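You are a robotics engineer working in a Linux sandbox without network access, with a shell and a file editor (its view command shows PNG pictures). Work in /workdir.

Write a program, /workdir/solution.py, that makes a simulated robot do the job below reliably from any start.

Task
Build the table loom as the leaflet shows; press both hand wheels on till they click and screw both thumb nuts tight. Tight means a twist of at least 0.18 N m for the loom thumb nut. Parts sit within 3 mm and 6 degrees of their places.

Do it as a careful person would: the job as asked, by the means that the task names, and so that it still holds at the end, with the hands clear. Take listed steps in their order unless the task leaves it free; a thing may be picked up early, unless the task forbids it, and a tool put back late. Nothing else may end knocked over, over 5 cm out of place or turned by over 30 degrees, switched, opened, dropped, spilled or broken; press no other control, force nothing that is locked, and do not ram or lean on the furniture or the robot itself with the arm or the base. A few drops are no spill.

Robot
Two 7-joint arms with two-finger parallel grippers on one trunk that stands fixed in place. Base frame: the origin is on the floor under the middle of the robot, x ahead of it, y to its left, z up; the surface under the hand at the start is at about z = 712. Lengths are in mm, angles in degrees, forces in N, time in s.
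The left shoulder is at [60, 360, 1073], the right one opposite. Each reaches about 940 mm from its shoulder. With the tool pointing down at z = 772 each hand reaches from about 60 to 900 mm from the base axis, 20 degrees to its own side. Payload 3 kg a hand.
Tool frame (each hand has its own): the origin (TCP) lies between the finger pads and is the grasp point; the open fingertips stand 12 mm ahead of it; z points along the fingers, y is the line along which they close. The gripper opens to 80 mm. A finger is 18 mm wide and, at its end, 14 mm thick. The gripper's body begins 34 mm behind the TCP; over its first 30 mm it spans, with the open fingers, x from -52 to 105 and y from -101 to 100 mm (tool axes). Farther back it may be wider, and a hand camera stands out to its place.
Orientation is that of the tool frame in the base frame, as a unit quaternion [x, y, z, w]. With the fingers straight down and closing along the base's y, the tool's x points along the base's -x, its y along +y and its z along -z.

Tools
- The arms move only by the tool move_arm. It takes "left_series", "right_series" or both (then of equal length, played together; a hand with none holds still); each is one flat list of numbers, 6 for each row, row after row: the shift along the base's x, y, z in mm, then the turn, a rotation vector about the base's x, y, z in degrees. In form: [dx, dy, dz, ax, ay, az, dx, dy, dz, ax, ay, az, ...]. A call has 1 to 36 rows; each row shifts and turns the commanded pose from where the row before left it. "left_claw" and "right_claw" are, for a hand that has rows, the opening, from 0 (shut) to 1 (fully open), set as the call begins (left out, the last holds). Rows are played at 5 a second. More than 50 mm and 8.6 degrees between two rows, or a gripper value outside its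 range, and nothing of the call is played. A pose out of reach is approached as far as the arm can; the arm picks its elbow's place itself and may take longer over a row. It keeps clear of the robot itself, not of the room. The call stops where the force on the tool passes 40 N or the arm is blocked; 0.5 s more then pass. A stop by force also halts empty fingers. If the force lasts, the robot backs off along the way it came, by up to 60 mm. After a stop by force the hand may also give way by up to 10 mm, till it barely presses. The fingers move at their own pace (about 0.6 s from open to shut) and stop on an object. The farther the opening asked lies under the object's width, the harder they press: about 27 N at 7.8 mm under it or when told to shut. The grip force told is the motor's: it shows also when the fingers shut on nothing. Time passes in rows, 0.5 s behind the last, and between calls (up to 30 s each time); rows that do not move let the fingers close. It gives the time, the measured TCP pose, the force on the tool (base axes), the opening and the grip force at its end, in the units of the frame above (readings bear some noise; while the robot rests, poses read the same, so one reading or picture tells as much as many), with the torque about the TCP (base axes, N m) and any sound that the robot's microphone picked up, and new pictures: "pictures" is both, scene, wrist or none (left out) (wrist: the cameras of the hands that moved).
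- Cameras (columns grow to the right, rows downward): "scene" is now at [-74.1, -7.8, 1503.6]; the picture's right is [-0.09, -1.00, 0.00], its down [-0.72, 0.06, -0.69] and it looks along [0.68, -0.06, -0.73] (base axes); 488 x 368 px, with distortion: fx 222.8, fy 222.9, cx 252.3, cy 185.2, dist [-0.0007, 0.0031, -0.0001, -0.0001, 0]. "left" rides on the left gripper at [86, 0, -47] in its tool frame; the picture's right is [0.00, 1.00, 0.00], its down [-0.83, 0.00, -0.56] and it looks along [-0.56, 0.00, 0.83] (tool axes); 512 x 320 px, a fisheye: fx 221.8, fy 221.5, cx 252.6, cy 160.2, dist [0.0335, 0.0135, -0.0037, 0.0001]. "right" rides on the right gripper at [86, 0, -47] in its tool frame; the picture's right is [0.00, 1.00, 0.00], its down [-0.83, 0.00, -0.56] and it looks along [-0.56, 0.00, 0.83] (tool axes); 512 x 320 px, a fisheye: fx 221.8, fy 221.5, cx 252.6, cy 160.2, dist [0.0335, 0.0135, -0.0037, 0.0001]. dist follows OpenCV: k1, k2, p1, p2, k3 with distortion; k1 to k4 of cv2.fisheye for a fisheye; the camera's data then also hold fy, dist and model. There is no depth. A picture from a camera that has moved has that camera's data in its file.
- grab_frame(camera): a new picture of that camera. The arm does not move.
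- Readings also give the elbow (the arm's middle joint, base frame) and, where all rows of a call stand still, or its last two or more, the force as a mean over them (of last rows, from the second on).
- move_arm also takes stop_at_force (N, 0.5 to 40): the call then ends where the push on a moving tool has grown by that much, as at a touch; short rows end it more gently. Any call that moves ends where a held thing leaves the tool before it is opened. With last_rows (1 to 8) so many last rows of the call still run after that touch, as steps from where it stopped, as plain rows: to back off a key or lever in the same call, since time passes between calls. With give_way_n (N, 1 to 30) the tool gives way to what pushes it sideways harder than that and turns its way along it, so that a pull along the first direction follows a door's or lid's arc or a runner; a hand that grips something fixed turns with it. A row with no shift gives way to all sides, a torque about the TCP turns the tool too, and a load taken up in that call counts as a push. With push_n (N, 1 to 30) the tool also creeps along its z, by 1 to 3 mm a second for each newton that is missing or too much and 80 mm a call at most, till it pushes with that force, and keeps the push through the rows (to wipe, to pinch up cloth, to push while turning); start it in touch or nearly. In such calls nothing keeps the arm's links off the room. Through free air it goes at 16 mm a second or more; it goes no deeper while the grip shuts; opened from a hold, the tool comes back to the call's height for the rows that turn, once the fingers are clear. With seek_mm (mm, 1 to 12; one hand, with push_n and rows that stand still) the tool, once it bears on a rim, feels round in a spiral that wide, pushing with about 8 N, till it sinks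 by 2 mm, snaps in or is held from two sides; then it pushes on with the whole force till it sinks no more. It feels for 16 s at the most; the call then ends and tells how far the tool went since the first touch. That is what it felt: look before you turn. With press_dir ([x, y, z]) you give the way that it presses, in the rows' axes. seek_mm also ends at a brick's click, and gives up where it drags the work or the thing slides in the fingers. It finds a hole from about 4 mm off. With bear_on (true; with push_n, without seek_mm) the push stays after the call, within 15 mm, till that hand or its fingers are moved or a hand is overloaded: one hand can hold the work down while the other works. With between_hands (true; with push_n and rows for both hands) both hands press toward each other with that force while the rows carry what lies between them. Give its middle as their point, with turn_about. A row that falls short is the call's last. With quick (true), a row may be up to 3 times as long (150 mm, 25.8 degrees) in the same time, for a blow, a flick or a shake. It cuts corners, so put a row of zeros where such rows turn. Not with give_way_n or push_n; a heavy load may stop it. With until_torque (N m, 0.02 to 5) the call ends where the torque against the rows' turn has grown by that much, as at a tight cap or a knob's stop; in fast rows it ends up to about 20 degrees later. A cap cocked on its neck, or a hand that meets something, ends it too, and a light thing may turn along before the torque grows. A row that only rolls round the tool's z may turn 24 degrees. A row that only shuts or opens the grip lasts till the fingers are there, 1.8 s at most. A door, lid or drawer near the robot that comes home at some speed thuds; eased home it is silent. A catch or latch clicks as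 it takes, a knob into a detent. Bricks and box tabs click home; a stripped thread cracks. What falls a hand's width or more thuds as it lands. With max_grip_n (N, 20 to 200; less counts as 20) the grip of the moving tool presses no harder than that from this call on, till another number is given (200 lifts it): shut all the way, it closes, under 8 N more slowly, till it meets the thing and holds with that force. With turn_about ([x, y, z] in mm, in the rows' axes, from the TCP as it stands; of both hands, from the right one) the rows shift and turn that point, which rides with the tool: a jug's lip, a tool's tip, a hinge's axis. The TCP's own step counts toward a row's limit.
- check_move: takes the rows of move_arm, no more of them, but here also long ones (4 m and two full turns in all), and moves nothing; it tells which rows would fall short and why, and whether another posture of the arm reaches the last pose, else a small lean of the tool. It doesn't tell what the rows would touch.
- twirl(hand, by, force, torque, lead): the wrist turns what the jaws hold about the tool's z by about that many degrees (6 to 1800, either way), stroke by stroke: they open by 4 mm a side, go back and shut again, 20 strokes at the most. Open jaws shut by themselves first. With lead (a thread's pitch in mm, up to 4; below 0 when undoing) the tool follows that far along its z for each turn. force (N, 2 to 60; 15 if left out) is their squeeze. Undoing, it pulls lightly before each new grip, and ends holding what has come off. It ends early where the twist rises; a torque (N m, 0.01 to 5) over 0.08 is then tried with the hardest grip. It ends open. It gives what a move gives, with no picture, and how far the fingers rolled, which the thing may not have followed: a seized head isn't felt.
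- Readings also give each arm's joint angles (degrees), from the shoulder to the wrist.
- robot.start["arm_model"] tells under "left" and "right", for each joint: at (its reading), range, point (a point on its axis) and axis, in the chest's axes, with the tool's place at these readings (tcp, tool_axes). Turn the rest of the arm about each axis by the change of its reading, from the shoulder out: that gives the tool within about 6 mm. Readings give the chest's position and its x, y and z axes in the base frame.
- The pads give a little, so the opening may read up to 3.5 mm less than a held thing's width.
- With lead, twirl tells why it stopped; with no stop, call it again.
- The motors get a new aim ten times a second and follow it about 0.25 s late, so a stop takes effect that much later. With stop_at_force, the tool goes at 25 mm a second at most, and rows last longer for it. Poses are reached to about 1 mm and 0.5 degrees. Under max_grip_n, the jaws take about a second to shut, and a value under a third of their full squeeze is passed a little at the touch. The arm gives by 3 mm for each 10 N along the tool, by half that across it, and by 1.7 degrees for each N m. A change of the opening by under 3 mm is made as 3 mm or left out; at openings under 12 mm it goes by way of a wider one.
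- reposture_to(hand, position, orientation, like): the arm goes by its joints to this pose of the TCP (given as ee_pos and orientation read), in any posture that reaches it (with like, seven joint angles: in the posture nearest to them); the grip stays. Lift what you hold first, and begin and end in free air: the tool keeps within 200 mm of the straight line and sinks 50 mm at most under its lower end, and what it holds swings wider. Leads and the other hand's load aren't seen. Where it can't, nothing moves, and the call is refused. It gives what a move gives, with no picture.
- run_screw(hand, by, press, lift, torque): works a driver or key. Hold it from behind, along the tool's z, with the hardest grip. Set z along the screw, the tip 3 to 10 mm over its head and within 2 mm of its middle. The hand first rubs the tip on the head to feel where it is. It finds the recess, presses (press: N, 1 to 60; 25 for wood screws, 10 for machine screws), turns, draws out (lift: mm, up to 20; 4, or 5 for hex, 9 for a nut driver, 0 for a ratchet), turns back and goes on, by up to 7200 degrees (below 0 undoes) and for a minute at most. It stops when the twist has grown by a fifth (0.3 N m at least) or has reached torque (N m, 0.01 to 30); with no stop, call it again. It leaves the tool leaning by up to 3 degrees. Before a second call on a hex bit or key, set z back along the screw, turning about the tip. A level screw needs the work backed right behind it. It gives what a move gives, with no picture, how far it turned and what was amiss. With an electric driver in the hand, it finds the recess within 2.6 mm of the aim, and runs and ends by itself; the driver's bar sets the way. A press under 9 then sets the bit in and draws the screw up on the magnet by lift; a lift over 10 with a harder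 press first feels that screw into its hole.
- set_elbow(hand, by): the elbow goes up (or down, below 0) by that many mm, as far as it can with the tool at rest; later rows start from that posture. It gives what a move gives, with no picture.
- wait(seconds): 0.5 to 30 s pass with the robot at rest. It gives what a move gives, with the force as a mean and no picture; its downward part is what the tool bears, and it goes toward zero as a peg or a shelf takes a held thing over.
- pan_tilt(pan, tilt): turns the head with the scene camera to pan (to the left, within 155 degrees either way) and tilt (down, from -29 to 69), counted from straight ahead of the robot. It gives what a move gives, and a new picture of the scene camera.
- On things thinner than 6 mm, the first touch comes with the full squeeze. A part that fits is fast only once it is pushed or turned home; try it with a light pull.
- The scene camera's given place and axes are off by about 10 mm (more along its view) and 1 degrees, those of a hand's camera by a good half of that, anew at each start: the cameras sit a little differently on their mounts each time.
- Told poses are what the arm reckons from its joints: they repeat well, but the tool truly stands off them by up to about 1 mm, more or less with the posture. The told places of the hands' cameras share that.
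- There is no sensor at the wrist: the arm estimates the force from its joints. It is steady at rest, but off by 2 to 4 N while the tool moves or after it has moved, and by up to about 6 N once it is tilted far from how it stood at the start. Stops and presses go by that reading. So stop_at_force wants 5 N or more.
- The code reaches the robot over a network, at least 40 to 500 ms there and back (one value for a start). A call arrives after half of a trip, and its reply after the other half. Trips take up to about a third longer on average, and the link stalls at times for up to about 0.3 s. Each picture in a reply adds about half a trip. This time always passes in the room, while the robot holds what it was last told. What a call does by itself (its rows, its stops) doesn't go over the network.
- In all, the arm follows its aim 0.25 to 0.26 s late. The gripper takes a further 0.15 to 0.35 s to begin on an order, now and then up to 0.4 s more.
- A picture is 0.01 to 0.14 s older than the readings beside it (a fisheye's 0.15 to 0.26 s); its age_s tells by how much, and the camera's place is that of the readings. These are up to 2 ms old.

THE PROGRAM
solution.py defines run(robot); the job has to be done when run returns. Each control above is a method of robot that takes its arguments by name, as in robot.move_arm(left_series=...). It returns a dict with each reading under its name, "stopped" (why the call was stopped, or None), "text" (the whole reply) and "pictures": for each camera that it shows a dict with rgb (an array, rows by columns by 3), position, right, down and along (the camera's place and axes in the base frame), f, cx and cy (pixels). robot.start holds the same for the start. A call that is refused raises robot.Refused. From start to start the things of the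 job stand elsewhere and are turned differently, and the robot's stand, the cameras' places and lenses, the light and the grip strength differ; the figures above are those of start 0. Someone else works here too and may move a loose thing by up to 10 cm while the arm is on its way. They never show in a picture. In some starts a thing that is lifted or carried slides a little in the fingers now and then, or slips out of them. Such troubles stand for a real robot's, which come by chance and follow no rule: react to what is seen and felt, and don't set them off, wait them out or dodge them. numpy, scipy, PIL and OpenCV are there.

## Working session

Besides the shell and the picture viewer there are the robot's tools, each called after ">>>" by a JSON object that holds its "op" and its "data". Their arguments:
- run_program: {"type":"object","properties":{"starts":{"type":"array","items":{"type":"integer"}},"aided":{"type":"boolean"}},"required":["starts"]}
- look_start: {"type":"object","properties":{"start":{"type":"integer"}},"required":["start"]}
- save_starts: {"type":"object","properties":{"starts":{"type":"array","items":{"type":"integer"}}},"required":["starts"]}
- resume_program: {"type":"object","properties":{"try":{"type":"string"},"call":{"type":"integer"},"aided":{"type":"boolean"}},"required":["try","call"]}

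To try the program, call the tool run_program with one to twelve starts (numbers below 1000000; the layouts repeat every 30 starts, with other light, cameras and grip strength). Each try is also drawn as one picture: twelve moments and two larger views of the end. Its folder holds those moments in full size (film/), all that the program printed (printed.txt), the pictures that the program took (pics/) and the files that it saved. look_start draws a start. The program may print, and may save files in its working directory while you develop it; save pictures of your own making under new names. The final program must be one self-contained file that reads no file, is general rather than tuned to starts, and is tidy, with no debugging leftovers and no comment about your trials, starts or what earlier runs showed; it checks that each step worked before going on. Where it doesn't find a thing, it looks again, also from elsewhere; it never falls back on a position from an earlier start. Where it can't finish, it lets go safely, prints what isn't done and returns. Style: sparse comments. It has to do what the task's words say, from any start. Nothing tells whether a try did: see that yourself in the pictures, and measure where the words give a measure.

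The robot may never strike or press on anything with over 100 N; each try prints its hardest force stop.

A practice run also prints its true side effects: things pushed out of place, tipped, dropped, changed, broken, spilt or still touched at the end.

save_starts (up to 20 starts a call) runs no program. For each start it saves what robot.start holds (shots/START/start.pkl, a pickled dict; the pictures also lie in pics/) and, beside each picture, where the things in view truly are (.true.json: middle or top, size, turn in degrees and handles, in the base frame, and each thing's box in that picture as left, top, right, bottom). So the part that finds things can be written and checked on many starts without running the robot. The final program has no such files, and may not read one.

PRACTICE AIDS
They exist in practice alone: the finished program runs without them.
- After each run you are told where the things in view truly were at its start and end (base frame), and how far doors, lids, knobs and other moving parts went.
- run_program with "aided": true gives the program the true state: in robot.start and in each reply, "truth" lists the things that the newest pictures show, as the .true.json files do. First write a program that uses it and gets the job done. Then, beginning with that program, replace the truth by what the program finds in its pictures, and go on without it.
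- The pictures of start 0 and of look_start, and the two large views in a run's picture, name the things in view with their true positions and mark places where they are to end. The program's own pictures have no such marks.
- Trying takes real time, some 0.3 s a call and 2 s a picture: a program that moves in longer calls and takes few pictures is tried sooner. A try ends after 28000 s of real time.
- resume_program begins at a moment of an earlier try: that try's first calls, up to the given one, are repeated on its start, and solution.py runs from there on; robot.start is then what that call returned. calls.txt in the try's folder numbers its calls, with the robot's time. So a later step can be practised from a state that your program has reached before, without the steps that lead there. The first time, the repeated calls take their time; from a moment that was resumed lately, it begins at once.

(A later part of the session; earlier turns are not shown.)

>>> {"op": "run_program", "data": {"starts": [200,201,202,203,204,205,206,207,208,209,210,211]}}

```text
start 200: the program ran to its end; ended at 986 s after 557 calls; force stops 0; side effects: none; picture: runs/036_start200/film.png
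truly, at the start (base frame, mm): loom side middle [665.0, 235.0, 784.0], turned 0.0 degrees; loom side middle [665.0, 175.0, 784.0], turned 0.0 degrees; loom beam middle [727.0, -284.0, 731.0], turned -90.0 degrees; loom rod middle [735.0, -406.0, 726.0], turned -90.0 degrees; blue heddle middle [740.0, 115.0, 757.0], turned -90.0 degrees; loom beam middle [727.0, -344.0, 731.0], turned -90.0 degrees; loom rod middle [735.0, -456.0, 726.0], turned -90.0 degrees; yellow heddle middle [740.0, 60.0, 757.0], turned -90.0 degrees; bearing key middle [594.0, -127.0, 731.0], turned 71.0 degrees; bearing key middle [585.0, 101.0, 731.0], turned -15.0 degrees; bearing key middle [571.0, 18.0, 731.0], turned 1.0 degrees; bearing key middle [656.0, 291.0, 725.0], turned -106.0 degrees; loom top bar middle [543.0, -80.0, 731.0], turned 0.0 degrees; loom shuttle middle [571.0, -193.0, 726.0], turned 101.0 degrees; loom hand wheel middle [580.0, -284.0, 738.0], turned -90.0 degrees; loom thumb nut middle [526.0, -299.0, 724.0], turned -47.0 degrees
truly, at the end (base frame, mm): loom side middle [777.0, -110.0, 788.0], turned 90.0 degrees; loom side middle [658.0, -110.0, 788.0], turned 90.0 degrees; loom beam middle [711.0, -10.0, 762.0], turned -90.0 degrees; loom rod middle [718.0, -48.0, 774.0], turned 90.0 degrees; blue heddle middle [716.0, -94.0, 791.0], turned -90.0 degrees; loom beam middle [711.0, -209.0, 762.0], turned -90.0 degrees; loom rod middle [718.0, -171.0, 774.0], turned -90.0 degrees; yellow heddle middle [718.0, -126.0, 791.0], turned -90.0 degrees; bearing key middle [778.0, -10.0, 783.0], turned 90.0 degrees; bearing key middle [658.0, -9.0, 783.0], turned -90.0 degrees; bearing key middle [778.0, -210.0, 783.0], turned -90.0 degrees; bearing key middle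 [658.0, -209.0, 783.0], turned 90.0 degrees; loom top bar middle [544.0, -80.0, 731.0], turned 0.0 degrees; loom shuttle middle [572.0, -193.0, 726.0], turned 101.0 degrees; loom hand wheel middle [637.0, -9.0, 762.0], turned -90.0 degrees; loom thumb nut middle [527.0, -299.0, 724.0], turned -47.0 degrees
Setback: lost the bar.
Setback: no way to take the bar.
Setback: no way to take the bar.
Setback: no way to take the bar.
Setback: no way to take the bar.
Setback: no way to take the bar.
Setback: no way to take the bar.
Setback: no way to take the bar.
Setback: no way to take the bar.
Setback: no way to take the bar.
Setback: no way to take the bar.
Setback: no way to take the bar.
Setback: no way to take the bar.
Setback: no way to take the bar.
Setback: no way to take the bar.
Setback: no way to take the bar.
Setback: no way to take the bar.
Setback: no way to take the bar.
Setback: no way to take the bar.
Setback: no way to take the bar.
Not done: bar, far nut, near nut, shuttle.

start 201: the program ran to its end; ended at 1309 s after 732 calls; force stops 0; side effects: none; picture: runs/036_start201/film.png
truly, at the start (base frame, mm): loom side middle [665.0, 135.0, 784.0], turned 0.0 degrees; loom side middle [665.0, 75.0, 784.0], turned 0.0 degrees; loom beam middle [727.0, -385.0, 731.0], turned -90.0 degrees; loom rod middle [735.0, -505.0, 726.0], turned -90.0 degrees; blue heddle middle [740.0, 15.0, 757.0], turned -90.0 degrees; loom beam middle [727.0, -445.0, 731.0], turned -90.0 degrees; loom rod middle [735.0, -555.0, 726.0], turned -90.0 degrees; yellow heddle middle [740.0, -40.0, 757.0], turned -90.0 degrees; bearing key middle [575.0, -3.0, 731.0], turned -159.0 degrees; bearing key middle [523.0, -58.0, 731.0], turned -141.0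 degrees; bearing key middle [527.0, 27.0, 731.0], turned -173.0 degrees; bearing key middle [580.0, 38.0, 731.0], turned 89.0 degrees; loom top bar middle [543.0, -180.0, 731.0], turned 0.0 degrees; loom shuttle middle [575.0, -310.0, 726.0], turned -90.0 degrees; loom hand wheel middle [580.0, -384.0, 738.0], turned -90.0 degrees; loom thumb nut middle [540.0, -404.0, 724.0], turned 177.0 degrees
truly, at the end (base frame, mm): loom side middle [778.0, -211.0, 788.0], turned 90.0 degrees; loom side middle [658.0, -212.0, 788.0], turned -90.0 degrees; loom beam middle [711.0, -111.0, 762.0], turned -90.0 degrees; loom rod middle [719.0, -150.0, 774.0], turned 90.0 degrees; blue heddle middle [719.0, -195.0, 791.0], turned -90.0 degrees; loom beam middle [711.0, -311.0, 762.0], turned -90.0 degrees; loom rod middle [719.0, -273.0, 774.0], turned -90.0 degrees; yellow heddle middle [718.0, -228.0, 791.0], turned -90.0 degrees; bearing key middle [658.0, -111.0, 783.0], turned 90.0 degrees; bearing key middle [777.0, -112.0, 783.0], turned 90.0 degrees; bearing key middle [777.0, -312.0, 783.0], turned 90.0 degrees; bearing key middle [658.0, -311.0, 783.0], turned -90.0 degrees; loom top bar middle [718.0, -211.0, 839.0], turned 90.0 degrees; loom shuttle middle [717.0, -212.0, 847.0], turned -90.0 degrees; loom hand wheel middle [637.0, -111.0, 762.0], turned -90.0 degrees; loom thumb nut middle [778.0, -211.0, 850.0], turned 72.0 degrees
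Setback: lost the wheel.
Setback: the rod has nearly slipped out.
Setback: lost the rod.
The far nut bears about 0.20 N m after 5.97 turns.
The near nut bears about 0.25 N m after 5.97 turns.
The loom is built.

start 202: the program ran to its end; ended at 884 s after 525 calls; force stops 0; side effects: none; picture: runs/036_start202/film.png
truly, at the start (base frame, mm): loom side middle [665.0, 235.0, 784.0], turned 0.0 degrees; loom side middle [665.0, 175.0, 784.0], turned 0.0 degrees; loom beam middle [727.0, -285.0, 731.0], turned -90.0 degrees; loom rod middle [735.0, -405.0, 726.0], turned -90.0 degrees; blue heddle middle [740.0, 115.0, 757.0], turned -90.0 degrees; loom beam middle [727.0, -345.0, 731.0], turned -90.0 degrees; loom rod middle [735.0, -455.0, 726.0], turned -90.0 degrees; yellow heddle middle [740.0, 60.0, 757.0], turned -90.0 degrees; bearing key middle [514.0, 191.0, 731.0], turned 138.0 degrees; bearing key middle [511.0, 139.0, 731.0], turned -61.0 degrees; bearing key middle [606.0, -14.0, 731.0], turned -21.0 degrees; bearing key middle [630.0, 95.0, 731.0], turned -146.0 degrees; loom top bar middle [543.0, -80.0, 731.0], turned 0.0 degrees; loom shuttle middle [575.0, -210.0, 726.0], turned -90.0 degrees; loom hand wheel middle [580.0, -284.0, 738.0], turned -90.0 degrees; loom thumb nut middle [523.0, -458.0, 724.0], turned 155.0 degrees
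truly, at the end (base frame, mm): loom side middle [777.0, -110.0, 788.0], turned 90.0 degrees; loom side middle [657.0, -110.0, 788.0], turned -90.0 degrees; loom beam middle [710.0, -9.0, 762.0], turned -90.0 degrees; loom rod middle [718.0, -48.0, 774.0], turned 90.0 degrees; blue heddle middle [716.0, -93.0, 791.0], turned -90.0 degrees; loom beam middle [710.0, -209.0, 762.0], turned -90.0 degrees; loom rod middle [718.0, -172.0, 774.0], turned -90.0 degrees; yellow heddle middle [718.0, -126.0, 791.0], turned -90.0 degrees; bearing key middle [657.0, -10.0, 783.0], turned 90.0 degrees; bearing key middle [657.0, -209.0, 783.0], turned -90.0 degrees; bearing key middle [776.0, -210.0, 783.0], turned -90.0 degrees; bearing key middle [777.0, -10.0, 783.0], turned 90.0 degrees; loom top bar middle [543.0, -80.0, 731.0], turned 1.0 degrees; loom shuttle middle [575.0, -210.0, 726.0], turned -90.0 degrees; loom hand wheel middle [636.0, -9.0, 762.0], turned -90.0 degrees; loom thumb nut middle [523.0, -458.0, 724.0], turned 155.0 degrees
Setback: lost the bar.
Setback: no way to take the bar.
Setback: no way to take the bar.
Setback: no way to take the bar.
Setback: no way to take the bar.
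Setback: no way to take the bar.
Setback: no way to take the bar.
Setback: no way to take the bar.
Setback: no way to take the bar.
Setback: no way to take the bar.
Setback: no way to take the bar.
Setback: no way to take the bar.
Setback: no way to take the bar.
Setback: no way to take the bar.
Setback: no way to take the bar.
Setback: no way to take the bar.
Setback: no way to take the bar.
Setback: no way to take the bar.
Setback: no way to take the bar.
Setback: no way to take the bar.
Not done: bar, far nut, near nut, shuttle.

start 203: the program ran to its end; ended at 1751 s after 1037 calls; force stops 0; side effects: none; picture: runs/036_start203/film.png
truly, at the start (base frame, mm): loom side middle [665.0, 185.0, 784.0], turned 0.0 degrees; loom side middle [665.0, 125.0, 784.0], turned 0.0 degrees; loom beam middle [727.0, -335.0, 731.0], turned -90.0 degrees; loom rod middle [735.0, -455.0, 726.0], turned -90.0 degrees; blue heddle middle [740.0, 65.0, 757.0], turned -90.0 degrees; loom beam middle [727.0, -395.0, 731.0], turned -90.0 degrees; loom rod middle [735.0, -505.0, 726.0], turned -90.0 degrees; yellow heddle middle [740.0, 10.0, 757.0], turned -90.0 degrees; bearing key middle [604.0, 218.0, 731.0], turned 146.0 degrees; bearing key middle [615.0, -207.0, 731.0], turned 86.0 degrees; bearing key middle [593.0, 54.0, 731.0], turned -90.0 degrees; bearing key middle [496.0, -20.0, 725.0], turned -28.0 degrees; loom top bar middle [543.0, -130.0, 731.0], turned 0.0 degrees; loom shuttle middle [575.0, -260.0, 726.0], turned -90.0 degrees; loom hand wheel middle [580.0, -334.0, 738.0], turned -90.0 degrees; loom thumb nut middle [522.0, -385.0, 724.0], turned 28.0 degrees
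truly, at the end (base frame, mm): loom side middle [777.0, -160.0, 788.0], turned 90.0 degrees; loom side middle [657.0, -160.0, 788.0], turned 90.0 degrees; loom beam middle [710.0, -59.0, 762.0], turned -90.0 degrees; loom rod middle [716.0, -98.0, 774.0], turned -90.0 degrees; blue heddle middle [717.0, -144.0, 791.0], turned -90.0 degrees; loom beam middle [710.0, -259.0, 762.0], turned -90.0 degrees; loom rod middle [716.0, -222.0, 774.0], turned -90.0 degrees; yellow heddle middle [717.0, -176.0, 791.0], turned -90.0 degrees; bearing key middle [657.0, -60.0, 783.0], turned 90.0 degrees; bearing key middle [777.0, -60.0, 783.0], turned -90.0 degrees; bearing key middle [657.0, -260.0, 783.0], turned 90.0 degrees; bearing key middle [777.0, -259.0, 783.0], turned 90.0 degrees; loom top bar middle [718.0, -160.0, 839.0], turned -89.0 degrees; loom shuttle middle [575.0, -260.0, 726.0], turned -90.0 degrees; loom hand wheel middle [636.0, -259.0, 762.0], turned -90.0 degrees; loom thumb nut middle [777.0, -160.0, 850.0], turned -11.0 degrees
Setback: lost the wheel.
Setback: no way to take the wheel.
Setback: the wheel does not go in.
Setback: lost the blue heddle.
Setback: lost the nut.
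Setback: the nut does not sit right.
Setback: the nut does not sit right.
Setback: the nut does not sit right.
Setback: the nut does not sit right.
Setback: the nut does not sit right.
Setback: the nut does not sit right.
Setback: the nut does not sit right.
Setback: the nut does not sit right.
Setback: the nut does not sit right.
Setback: the nut does not sit right.
Setback: the nut does not sit right.
Setback: the nut does not sit right.
Setback: the nut does not sit right.
Setback: the nut does not sit right.
Setback: the nut does not sit right.
Setback: the nut does not sit right.
Setback: the nut does not sit right.
Setback: the nut does not sit right.
Setback: the nut does not sit right.
Not done: far nut, near nut, shuttle.

start 204: the program ran to its end; ended at 1672 s after 791 calls; force stops 0; side effects: none; picture: runs/036_start204/film.png
truly, at the start (base frame, mm): loom side middle [665.0, 235.0, 784.0], turned 0.0 degrees; loom side middle [665.0, 175.0, 784.0], turned 0.0 degrees; loom beam middle [727.0, -285.0, 731.0], turned -90.0 degrees; loom rod middle [735.0, -405.0, 726.0], turned -90.0 degrees; blue heddle middle [740.0, 115.0, 757.0], turned -90.0 degrees; loom beam middle [727.0, -345.0, 731.0], turned -90.0 degrees; loom rod middle [735.0, -455.0, 726.0], turned -90.0 degrees; yellow heddle middle [740.0, 60.0, 757.0], turned -90.0 degrees; bearing key middle [598.0, -59.0, 731.0], turned 132.0 degrees; bearing key middle [511.0, 131.0, 731.0], turned -84.0 degrees; bearing key middle [566.0, 136.0, 731.0], turned 149.0 degrees; bearing key middle [631.0, 61.0, 731.0], turned -116.0 degrees; loom top bar middle [543.0, -80.0, 731.0], turned 0.0 degrees; loom shuttle middle [575.0, -210.0, 726.0], turned -90.0 degrees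; loom hand wheel middle [580.0, -284.0, 738.0], turned -90.0 degrees; loom thumb nut middle [531.0, -463.0, 724.0], turned 154.0 degrees
truly, at the end (base frame, mm): loom side middle [776.0, -110.0, 788.0], turned 90.0 degrees; loom side middle [657.0, -110.0, 788.0], turned 90.0 degrees; loom beam middle [710.0, -10.0, 762.0], turned -90.0 degrees; loom rod middle [717.0, -48.0, 774.0], turned 90.0 degrees; blue heddle middle [717.0, -94.0, 791.0], turned -90.0 degrees; loom beam middle [709.0, -209.0, 762.0], turned 90.0 degrees; loom rod middle [717.0, -172.0, 774.0], turned -90.0 degrees; yellow heddle middle [717.0, -126.0, 791.0], turned -90.0 degrees; bearing key middle [776.0, -10.0, 783.0], turned 90.0 degrees; bearing key middle [657.0, -209.0, 783.0], turned -90.0 degrees; bearing key middle [658.0, -9.0, 783.0], turned 90.0 degrees; bearing key middle [775.0, -209.0, 783.0], turned 90.0 degrees; loom top bar middle [717.0, -110.0, 839.0], turned 91.0 degrees; loom shuttle middle [717.0, -110.0, 847.0], turned -90.0 degrees; loom hand wheel middle [636.0, -10.0, 762.0], turned -90.0 degrees; loom thumb nut middle [657.0, -110.0, 850.0], turned -38.0 degrees
Setback: lost the beam.
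Setback: lost the wheel.
Setback: no way to take the wheel.
Setback: no way to take the wheel.
Setback: no way to take the wheel.
The far nut bears about 0.21 N m after 5.97 turns.
The near nut bears about 0.41 N m after 5.96 turns.
The loom is built.

start 205: the program ran to its end; ended at 1349 s after 721 calls; force stops 0; side effects: none; picture: runs/036_start205/film.png
truly, at the start (base frame, mm): loom side middle [665.0, 235.0, 784.0], turned 0.0 degrees; loom side middle [665.0, 175.0, 784.0], turned 0.0 degrees; loom beam middle [727.0, -285.0, 731.0], turned -90.0 degrees; loom rod middle [735.0, -405.0, 726.0], turned -90.0 degrees; blue heddle middle [740.0, 115.0, 757.0], turned -90.0 degrees; loom beam middle [727.0, -345.0, 731.0], turned -90.0 degrees; loom rod middle [735.0, -455.0, 726.0], turned -90.0 degrees; yellow heddle middle [740.0, 60.0, 757.0], turned -90.0 degrees; bearing key middle [593.0, 121.0, 731.0], turned -46.0 degrees; bearing key middle [610.0, -49.0, 731.0], turned 137.0 degrees; bearing key middle [604.0, -132.0, 731.0], turned -62.0 degrees; bearing key middle [637.0, 304.0, 725.0], turned 30.0 degrees; loom top bar middle [543.0, -80.0, 731.0], turned 0.0 degrees; loom shuttle middle [502.0, 90.0, 724.0], turned -177.0 degrees; loom hand wheel middle [580.0, -284.0, 738.0], turned -90.0 degrees; loom thumb nut middle [500.0, -392.0, 719.0], turned 33.0 degrees
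truly, at the end (base frame, mm): loom side middle [776.0, -109.0, 788.0], turned 90.0 degrees; loom side middle [657.0, -108.0, 788.0], turned 90.0 degrees; loom beam middle [710.0, -9.0, 762.0], turned -91.0 degrees; loom rod middle [718.0, -47.0, 774.0], turned 89.0 degrees; blue heddle middle [717.0, -93.0, 791.0], turned -90.0 degrees; loom beam middle [709.0, -208.0, 762.0], turned -90.0 degrees; loom rod middle [717.0, -170.0, 774.0], turned -90.0 degrees; yellow heddle middle [717.0, -125.0, 791.0], turned -91.0 degrees; bearing key middle [658.0, -8.0, 783.0], turned -90.0 degrees; bearing key middle [775.0, -209.0, 783.0], turned 90.0 degrees; bearing key middle [776.0, -9.0, 783.0], turned 90.0 degrees; bearing key middle [657.0, -208.0, 783.0], turned -90.0 degrees; loom top bar middle [717.0, -109.0, 839.0], turned 90.0 degrees; loom shuttle middle [718.0, -108.0, 847.0], turned -90.0 degrees; loom hand wheel middle [636.0, -8.0, 762.0], turned -91.0 degrees; loom thumb nut middle [657.0, -108.0, 850.0], turned 140.0 degrees
Setback: the yellow heddle does not go in.
The far nut bears about 0.19 N m after 6.04 turns.
The near nut bears about 0.39 N m after 6.00 turns.
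The loom is built.

start 206: the program ran to its end; ended at 1149 s after 665 calls; force stops 0; side effects: none; picture: runs/036_start206/film.png
truly, at the start (base frame, mm): loom side middle [665.0, 235.0, 784.0], turned 0.0 degrees; loom side middle [665.0, 175.0, 784.0], turned 0.0 degrees; loom beam middle [727.0, -285.0, 731.0], turned -90.0 degrees; loom rod middle [735.0, -405.0, 726.0], turned -90.0 degrees; blue heddle middle [740.0, 115.0, 757.0], turned -90.0 degrees; loom beam middle [727.0, -345.0, 731.0], turned -90.0 degrees; loom rod middle [735.0, -455.0, 726.0], turned -90.0 degrees; yellow heddle middle [740.0, 60.0, 757.0], turned -90.0 degrees; bearing key middle [601.0, -68.0, 731.0], turned -116.0 degrees; bearing key middle [602.0, -9.0, 731.0], turned 149.0 degrees; bearing key middle [561.0, 36.0, 731.0], turned 142.0 degrees; bearing key middle [512.0, 118.0, 731.0], turned -163.0 degrees; loom top bar middle [543.0, -80.0, 731.0], turned 0.0 degrees; loom shuttle middle [575.0, -210.0, 726.0], turned -90.0 degrees; loom hand wheel middle [580.0, -284.0, 738.0], turned -90.0 degrees; loom thumb nut middle [613.0, -488.0, 724.0], turned 101.0 degrees
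truly, at the end (base frame, mm): loom side middle [776.0, -109.0, 788.0], turned 90.0 degrees; loom side middle [657.0, -111.0, 788.0], turned 90.0 degrees; loom beam middle [709.0, -10.0, 762.0], turned -89.0 degrees; loom rod middle [716.0, -48.0, 774.0], turned -89.0 degrees; blue heddle middle [717.0, -94.0, 791.0], turned -89.0 degrees; loom beam middle [710.0, -210.0, 762.0], turned -90.0 degrees; loom rod middle [717.0, -172.0, 774.0], turned -90.0 degrees; yellow heddle middle [717.0, -126.0, 791.0], turned -90.0 degrees; bearing key middle [775.0, -10.0, 783.0], turned -90.0 degrees; bearing key middle [776.0, -209.0, 783.0], turned -90.0 degrees; bearing key middle [657.0, -11.0, 783.0], turned 90.0 degrees; bearing key middle [658.0, -211.0, 783.0], turned -90.0 degrees; loom top bar middle [717.0, -111.0, 839.0], turned -89.0 degrees; loom shuttle middle [718.0, -111.0, 847.0], turned -90.0 degrees; loom hand wheel middle [635.0, -11.0, 762.0], turned -89.0 degrees; loom thumb nut middle [657.0, -111.0, 850.0], turned 173.0 degrees
The far nut bears about 0.47 N m after 5.99 turns.
The near nut bears about 0.44 N m after 5.97 turns.
The loom is built.

start 207: the program ran to its end; ended at 1711 s after 919 calls; force stops 0; side effects: none; picture: runs/036_start207/film.png
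truly, at the start (base frame, mm): loom side middle [665.0, 235.0, 784.0], turned 0.0 degrees; loom side middle [665.0, 175.0, 784.0], turned 0.0 degrees; loom beam middle [727.0, -285.0, 731.0], turned -90.0 degrees; loom rod middle [735.0, -405.0, 726.0], turned -90.0 degrees; blue heddle middle [740.0, 115.0, 757.0], turned -90.0 degrees; loom beam middle [727.0, -345.0, 731.0], turned -90.0 degrees; loom rod middle [735.0, -455.0, 726.0], turned -90.0 degrees; yellow heddle middle [740.0, 60.0, 757.0], turned -90.0 degrees; bearing key middle [587.0, 137.0, 731.0], turned 89.0 degrees; bearing key middle [630.0, 73.0, 731.0], turned -2.0 degrees; bearing key middle [499.0, 157.0, 725.0], turned -58.0 degrees; bearing key middle [622.0, -269.0, 731.0], turned 139.0 degrees; loom top bar middle [543.0, -80.0, 731.0], turned 0.0 degrees; loom shuttle middle [608.0, -178.0, 726.0], turned 167.0 degrees; loom hand wheel middle [580.0, -284.0, 738.0], turned -90.0 degrees; loom thumb nut middle [588.0, -480.0, 724.0], turned -29.0 degrees
truly, at the end (base frame, mm): loom side middle [778.0, -109.0, 788.0], turned 90.0 degrees; loom side middle [659.0, -110.0, 788.0], turned 90.0 degrees; loom beam middle [711.0, -9.0, 762.0], turned -90.0 degrees; loom rod middle [719.0, -48.0, 774.0], turned 90.0 degrees; blue heddle middle [719.0, -93.0, 791.0], turned -90.0 degrees; loom beam middle [712.0, -209.0, 762.0], turned -90.0 degrees; loom rod middle [719.0, -171.0, 774.0], turned -90.0 degrees; yellow heddle middle [719.0, -125.0, 791.0], turned -90.0 degrees; bearing key middle [658.0, -10.0, 783.0], turned 90.0 degrees; bearing key middle [778.0, -209.0, 783.0], turned -90.0 degrees; bearing key middle [659.0, -209.0, 783.0], turned -90.0 degrees; bearing key middle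 [777.0, -9.0, 783.0], turned 90.0 degrees; loom top bar middle [718.0, -109.0, 839.0], turned 91.0 degrees; loom shuttle middle [717.0, -109.0, 847.0], turned -89.0 degrees; loom hand wheel middle [637.0, -9.0, 762.0], turned -90.0 degrees; loom thumb nut middle [659.0, -110.0, 850.0], turned -136.0 degrees
Setback: lost the nut.
Setback: lost the key.
Setback: no grip on the key.
Setback: lost the key.
Setback: the wheel does not go in.
Setback: lost the wheel.
Setback: the wheel is not as last seen.
Setback: lost the wheel.
The far nut bears about 0.35 N m after 5.97 turns.
The near nut bears about 0.41 N m after 6.28 turns.
The loom is built.

start 208: the program ran to its end; ended at 1429 s after 767 calls; force stops 0; side effects: none; picture: runs/036_start208/film.png
truly, at the start (base frame, mm): loom side middle [665.0, 235.0, 784.0], turned 0.0 degrees; loom side middle [665.0, 175.0, 784.0], turned 0.0 degrees; loom beam middle [727.0, -285.0, 731.0], turned -90.0 degrees; loom rod middle [735.0, -405.0, 726.0], turned -90.0 degrees; blue heddle middle [740.0, 115.0, 757.0], turned -90.0 degrees; loom beam middle [727.0, -345.0, 731.0], turned -90.0 degrees; loom rod middle [735.0, -455.0, 726.0], turned -90.0 degrees; yellow heddle middle [740.0, 60.0, 757.0], turned -90.0 degrees; bearing key middle [495.0, 202.0, 725.0], turned 8.0 degrees; bearing key middle [598.0, -76.0, 731.0], turned 43.0 degrees; bearing key middle [569.0, 114.0, 731.0], turned -169.0 degrees; bearing key middle [525.0, 68.0, 731.0], turned -49.0 degrees; loom top bar middle [543.0, -80.0, 731.0], turned 0.0 degrees; loom shuttle middle [519.0, -238.0, 726.0], turned -62.0 degrees; loom hand wheel middle [580.0, -284.0, 738.0], turned -90.0 degrees; loom thumb nut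 middle [605.0, -182.0, 724.0], turned -13.0 degrees
truly, at the end (base frame, mm): loom side middle [776.0, -109.0, 788.0], turned 90.0 degrees; loom side middle [656.0, -109.0, 788.0], turned -90.0 degrees; loom beam middle [710.0, -9.0, 762.0], turned -90.0 degrees; loom rod middle [717.0, -47.0, 774.0], turned -90.0 degrees; blue heddle middle [716.0, -94.0, 791.0], turned -90.0 degrees; loom beam middle [708.0, -209.0, 762.0], turned -90.0 degrees; loom rod middle [717.0, -171.0, 774.0], turned -90.0 degrees; yellow heddle middle [716.0, -125.0, 791.0], turned 90.0 degrees; bearing key middle [656.0, -209.0, 783.0], turned 90.0 degrees; bearing key middle [776.0, -9.0, 783.0], turned -90.0 degrees; bearing key middle [657.0, -10.0, 783.0], turned 90.0 degrees; bearing key middle [775.0, -209.0, 783.0], turned -90.0 degrees; loom top bar middle [715.0, -109.0, 839.0], turned 90.0 degrees; loom shuttle middle [714.0, -109.0, 847.0], turned 90.0 degrees; loom hand wheel middle [636.0, -9.0, 762.0], turned -90.0 degrees; loom thumb nut middle [776.0, -109.0, 850.0], turned -28.0 degrees
Setback: the right hand did not get through: out of reach.
The far nut bears about 0.40 N m after 5.97 turns.
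The near nut bears about 0.40 N m after 6.00 turns.
Setback: the key does not sit right.
The loom is built.

start 209: the program ran to its end; ended at 1237 s after 640 calls; force stops 0; side effects: none; picture: runs/036_start209/film.png
truly, at the start (base frame, mm): loom side middle [665.0, 235.0, 784.0], turned 0.0 degrees; loom side middle [665.0, 175.0, 784.0], turned 0.0 degrees; loom beam middle [727.0, -284.0, 731.0], turned -90.0 degrees; loom rod middle [735.0, -404.0, 726.0], turned -90.0 degrees; blue heddle middle [740.0, 115.0, 757.0], turned -90.0 degrees; loom beam middle [727.0, -344.0, 731.0], turned -90.0 degrees; loom rod middle [735.0, -454.0, 726.0], turned -90.0 degrees; yellow heddle middle [740.0, 60.0, 757.0], turned -90.0 degrees; bearing key middle [580.0, 58.0, 731.0], turned -84.0 degrees; bearing key middle [604.0, 8.0, 731.0], turned 139.0 degrees; bearing key middle [537.0, 96.0, 731.0], turned -145.0 degrees; bearing key middle [606.0, -44.0, 731.0], turned 155.0 degrees; loom top bar middle [543.0, -80.0, 731.0], turned 0.0 degrees; loom shuttle middle [535.0, -207.0, 726.0], turned -100.0 degrees; loom hand wheel middle [580.0, -284.0, 738.0], turned -90.0 degrees; loom thumb nut middle [515.0, -446.0, 724.0], turned -70.0 degrees
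truly, at the end (base frame, mm): loom side middle [776.0, -109.0, 788.0], turned 90.0 degrees; loom side middle [657.0, -109.0, 788.0], turned -90.0 degrees; loom beam middle [709.0, -9.0, 762.0], turned -90.0 degrees; loom rod middle [717.0, -47.0, 774.0], turned -90.0 degrees; blue heddle middle [717.0, -93.0, 791.0], turned -90.0 degrees; loom beam middle [709.0, -208.0, 762.0], turned -90.0 degrees; loom rod middle [717.0, -171.0, 774.0], turned -90.0 degrees; yellow heddle middle [717.0, -125.0, 791.0], turned -90.0 degrees; bearing key middle [656.0, -9.0, 783.0], turned -90.0 degrees; bearing key middle [776.0, -209.0, 783.0], turned -90.0 degrees; bearing key middle [656.0, -208.0, 783.0], turned -90.0 degrees; bearing key middle [776.0, -9.0, 783.0], turned 90.0 degrees; loom top bar middle [717.0, -108.0, 839.0], turned -90.0 degrees; loom shuttle middle [717.0, -109.0, 847.0], turned -90.0 degrees; loom hand wheel middle [636.0, -8.0, 762.0], turned -90.0 degrees; loom thumb nut middle [657.0, -109.0, 850.0], turned -175.0 degrees
The far nut bears about 0.28 N m after 5.97 turns.
The near nut bears about 0.30 N m after 6.00 turns.
The loom is built.

start 210: the program ran to its end; ended at 1470 s after 749 calls; force stops 0; side effects: none; picture: runs/036_start210/film.png
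truly, at the start (base frame, mm): loom side middle [665.0, 235.0, 784.0], turned 0.0 degrees; loom side middle [665.0, 175.0, 784.0], turned 0.0 degrees; loom beam middle [727.0, -284.0, 731.0], turned -90.0 degrees; loom rod middle [735.0, -404.0, 726.0], turned -90.0 degrees; blue heddle middle [740.0, 115.0, 757.0], turned -90.0 degrees; loom beam middle [727.0, -344.0, 731.0], turned -90.0 degrees; loom rod middle [735.0, -454.0, 726.0], turned -90.0 degrees; yellow heddle middle [740.0, 60.0, 757.0], turned -90.0 degrees; bearing key middle [640.0, 97.0, 731.0], turned 103.0 degrees; bearing key middle [533.0, 31.0, 731.0], turned -11.0 degrees; bearing key middle [599.0, -38.0, 731.0], turned 65.0 degrees; bearing key middle [852.0, 13.0, 725.0], turned 146.0 degrees; loom top bar middle [543.0, -80.0, 731.0], turned 0.0 degrees; loom shuttle middle [499.0, -250.0, 724.0], turned -40.0 degrees; loom hand wheel middle [580.0, -284.0, 738.0], turned -90.0 degrees; loom thumb nut middle [630.0, -456.0, 724.0], turned 71.0 degrees
truly, at the end (base frame, mm): loom side middle [777.0, -109.0, 788.0], turned 90.0 degrees; loom side middle [657.0, -109.0, 788.0], turned -90.0 degrees; loom beam middle [710.0, -9.0, 762.0], turned -90.0 degrees; loom rod middle [717.0, -47.0, 774.0], turned 90.0 degrees; blue heddle middle [717.0, -93.0, 791.0], turned 90.0 degrees; loom beam middle [710.0, -209.0, 762.0], turned -90.0 degrees; loom rod middle [718.0, -171.0, 774.0], turned -90.0 degrees; yellow heddle middle [718.0, -125.0, 791.0], turned -90.0 degrees; bearing key middle [776.0, -209.0, 783.0], turned -90.0 degrees; bearing key middle [657.0, -209.0, 783.0], turned 90.0 degrees; bearing key middle [658.0, -9.0, 783.0], turned 90.0 degrees; bearing key middle [776.0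, -10.0, 783.0], turned 90.0 degrees; loom top bar middle [716.0, -109.0, 839.0], turned 90.0 degrees; loom shuttle middle [715.0, -109.0, 847.0], turned 90.0 degrees; loom hand wheel middle [637.0, -9.0, 762.0], turned -90.0 degrees; loom thumb nut middle [657.0, -109.0, 850.0], turned 51.0 degrees
The far nut bears about 0.23 N m after 5.99 turns.
The near nut bears about 0.24 N m after 5.99 turns.
The loom is built.

start 211: the program ran to its end; ended at 1349 s after 676 calls; force stops 0; side effects: none; picture: runs/036_start211/film.png
truly, at the start (base frame, mm): loom side middle [665.0, 235.0, 784.0], turned 0.0 degrees; loom side middle [665.0, 175.0, 784.0], turned 0.0 degrees; loom beam middle [727.0, -285.0, 731.0], turned -90.0 degrees; loom rod middle [735.0, -405.0, 726.0], turned -90.0 degrees; blue heddle middle [740.0, 115.0, 757.0], turned -90.0 degrees; loom beam middle [727.0, -345.0, 731.0], turned -90.0 degrees; loom rod middle [735.0, -455.0, 726.0], turned -90.0 degrees; yellow heddle middle [740.0, 60.0, 757.0], turned -90.0 degrees; bearing key middle [614.0, 306.0, 721.0], turned 4.0 degrees; bearing key middle [632.0, 206.0, 731.0], turned 1.0 degrees; bearing key middle [578.0, 67.0, 731.0], turned 150.0 degrees; bearing key middle [604.0, -132.0, 731.0], turned -47.0 degrees; loom top bar middle [543.0, -80.0, 731.0], turned 0.0 degrees; loom shuttle middle [511.0, 103.0, 726.0], turned -11.0 degrees; loom hand wheel middle [580.0, -284.0, 738.0], turned -90.0 degrees; loom thumb nut middle [544.0, -424.0, 724.0], turned 41.0 degrees
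truly, at the end (base frame, mm): loom side middle [776.0, -111.0, 788.0], turned 90.0 degrees; loom side middle [657.0, -111.0, 788.0], turned 90.0 degrees; loom beam middle [710.0, -11.0, 762.0], turned -89.0 degrees; loom rod middle [716.0, -49.0, 774.0], turned -90.0 degrees; blue heddle middle [717.0, -95.0, 791.0], turned -90.0 degrees; loom beam middle [710.0, -211.0, 762.0], turned -90.0 degrees; loom rod middle [718.0, -173.0, 774.0], turned -90.0 degrees; yellow heddle middle [717.0, -127.0, 791.0], turned -90.0 degrees; bearing key middle [776.0, -211.0, 783.0], turned -90.0 degrees; bearing key middle [657.0, -12.0, 783.0], turned 90.0 degrees; bearing key middle [657.0, -212.0, 783.0], turned -91.0 degrees; bearing key middle [776.0, -11.0, 783.0], turned -89.0 degrees; loom top bar middle [716.0, -111.0, 839.0], turned -90.0 degrees; loom shuttle middle [717.0, -111.0, 847.0], turned -90.0 degrees; loom hand wheel middle [636.0, -12.0, 762.0], turned -89.0 degrees; loom thumb nut middle [657.0, -111.0, 850.0], turned 24.0 degrees
The far nut bears about 0.40 N m after 5.97 turns.
The near nut bears about 0.40 N m after 6.01 turns.
The loom is built.
```

```bash
cd /workdir; for r in 036_start200 036_start202; do n=$(grep -m1 "lost the bar" runs/$r/log.txt | awk '{print $1}'); echo "== $r $n"; W=190 ./L $r $((n-8)) $((n+20)) | head -40; done
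```

```text
== 036_start200 461
456 track bar (v456) mark 1.29 [-0.8 0.9 -0.3 -0.4 0.1 -0.1] 
458 . r [543.8 -80.7 736.2] F [0.7 1.3 -0.8] w 67.7 
460 . r [543.9 -80.5 760.9] F [-0.7 -0.1 -3.9] w 51.1 
460 put right [0 0 107.0] [0 0 27.0]
461 . r [543.0 -80.6 829.2] F [0.2 0.9 -1.9] w 35.3 the held thing left the tool
461 !! TROUBLE lost the bar
461 ===== bar
461 search bar bar[-173.2 30.8 92.5]
466 home_in (v464,v466) bar[-173.1 30.8 -3.9] bar[-172.8 30.5 -0.9] mark 1.46 
466 home_in (v464,v466) bar[-172.8 30.4 0] bar[-172.8 30.5 -0.9] mark 1.46 
466 home_in (v464,v466) bar[-173.2 15.8 -3.8] bar[-172.8 30.5 -0.9] mark 1.46 
466 home_in (v466,v464) bar[-173.0 45.8 -3.9] bar[-172.8 30.5 -0.9] mark 1.46 
466 home_in (v464,v466) bar[-172.8 15.4 0.1] bar[-172.9 12.9 -0.9] mark 1.00 
466 home_in (v466,v464) bar[-172.7 45.4 -0.1] bar[-172.8 30.5 -0.9] mark 1.46 
466 home_in (v464,v466) bar[-172.0 29.0 -3.0] bar[-172.8 30.5 -0.9] mark 1.46 
466 home_in (v464,v466) bar[-172.0 29.0 -3.0] bar[-172.8 30.5 -0.9] mark 1.46 
466 home_in (v464,v466) bar[-172.0 29.0 -3.0] bar[-172.7 30.5 -0.8] mark 1.85 
466 home_in (v464,v466) bar[-172.0 29.0 -3.0] bar[-172.7 30.6 -0.8] mark 1.85 
466 home_in (v464,v466) bar[-175.0 29.0 -3.0] bar[-172.8 30.5 -0.9] mark 1.46 
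466 home_in (v464,v466) bar[-175.0 29.0 -3.0] bar[-172.8 30.4 -0.9] mark 1.46 
466 home_in (v464,v466) bar[-175.0 29.0 -3.0] bar[-172.7 30.5 -0.8] mark 1.85 
466 home_in (v464,v466) bar[-175.0 29.0 -3.0] bar[-172.7 30.6 -0.8] mark 1.85 
466 discover -> bar[-172.7 30.6 -0.8]
466 straighten
469 . r [655.8 -110.0 851.0] F [1.2 -1.2 0.7] w 69.8 
475 . r [776.7 -110.2 851.2] F [1.2 0 1.1] w 69.8 
478 carry bar[-172.7 30.6 -0.8] (bar)
478 inspect bar[-172.7 30.6 -0.8]
== 036_start202 430
425 track bar (v425) mark 1.54 [-0.5 0.2 -0.2 0 -0.2 -0.2] 
427 . r [543.5 -80.4 735.4] F [0 0.4 -0.6] w 68.2 
429 . r [543.2 -80.1 760.2] F [0 -0.2 -0.4] w 51.3 
429 put right [0 0 107.0] [0 0 27.0]
430 . r [542.9 -80.5 880.7] F [0 0.5 -0.6] w 41.2 heard: thud | the held thing left the tool
430 !! TROUBLE lost the bar
430 ===== bar
430 search bar bar[-173.0 30.7 143.7]
434 home_in (v434,v432) bar[-172.8 30.0 -3.8] bar[-172.3 30.1 -1.3] mark 1.56 
434 home_in (v432,v434) bar[-172.3 30.1 -0.7] bar[-172.3 30.1 -1.3] mark 1.56 
434 home_in (v432,v434) bar[-172.9 15.0 -3.9] bar[-172.3 30.1 -1.3] mark 1.56 
434 home_in (v434,v432) bar[-172.7 45.0 -3.7] bar[-172.3 30.1 -1.3] mark 1.56 
434 home_in (v432,v434) bar[-172.3 15.1 -0.7] bar[-172.2 12.2 -1.2] mark 1.08 
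434 home_in (v434,v432) bar[-172.2 45.1 -0.7] bar[-172.4 47.1 -1.4] mark 1.06 
434 home_in (v432,v434) bar[-172.0 29.0 -3.0] bar[-172.3 30.1 -1.3] mark 1.56 
434 home_in (v432,v434) bar[-172.0 29.0 -3.0] bar[-172.3 30.1 -1.3] mark 1.57 
434 home_in (v432,v434) bar[-172.0 29.0 -3.0] bar[-172.3 30.2 -1.2] mark 1.98 
434 home_in (v432,v434) bar[-172.0 29.0 -3.0] bar[-172.3 30.2 -1.2] mark 1.99 
434 home_in (v432,v434) bar[-172.0 29.0 -3.0] bar[-172.3 30.1 -1.3] mark 1.56 
434 home_in (v432,v434) bar[-172.0 29.0 -3.0] bar[-172.3 30.1 -1.3] mark 1.57 
434 home_in (v432,v434) bar[-172.0 29.0 -3.0] bar[-172.3 30.2 -1.2] mark 1.98 
434 home_in (v432,v434) bar[-172.0 29.0 -3.0] bar[-172.3 30.2 -1.2] mark 1.99 
434 discover -> bar[-172.3 30.2 -1.2]
434 straighten
437 . r [656.5 -109.2 851.8] F [0.5 0.1 0.2] w 69.8 
443 . r [776.7 -109.1 851.9] F [0.5 -0.3 0.5] w 70.0 
446 carry bar[-172.3 30.2 -1.2] (bar)
446 inspect bar[-172.3 30.2 -1.2]
450 track bar (v450) mark 2.38 [-0.8 0 -0.1 0 -0.8 0] 
```

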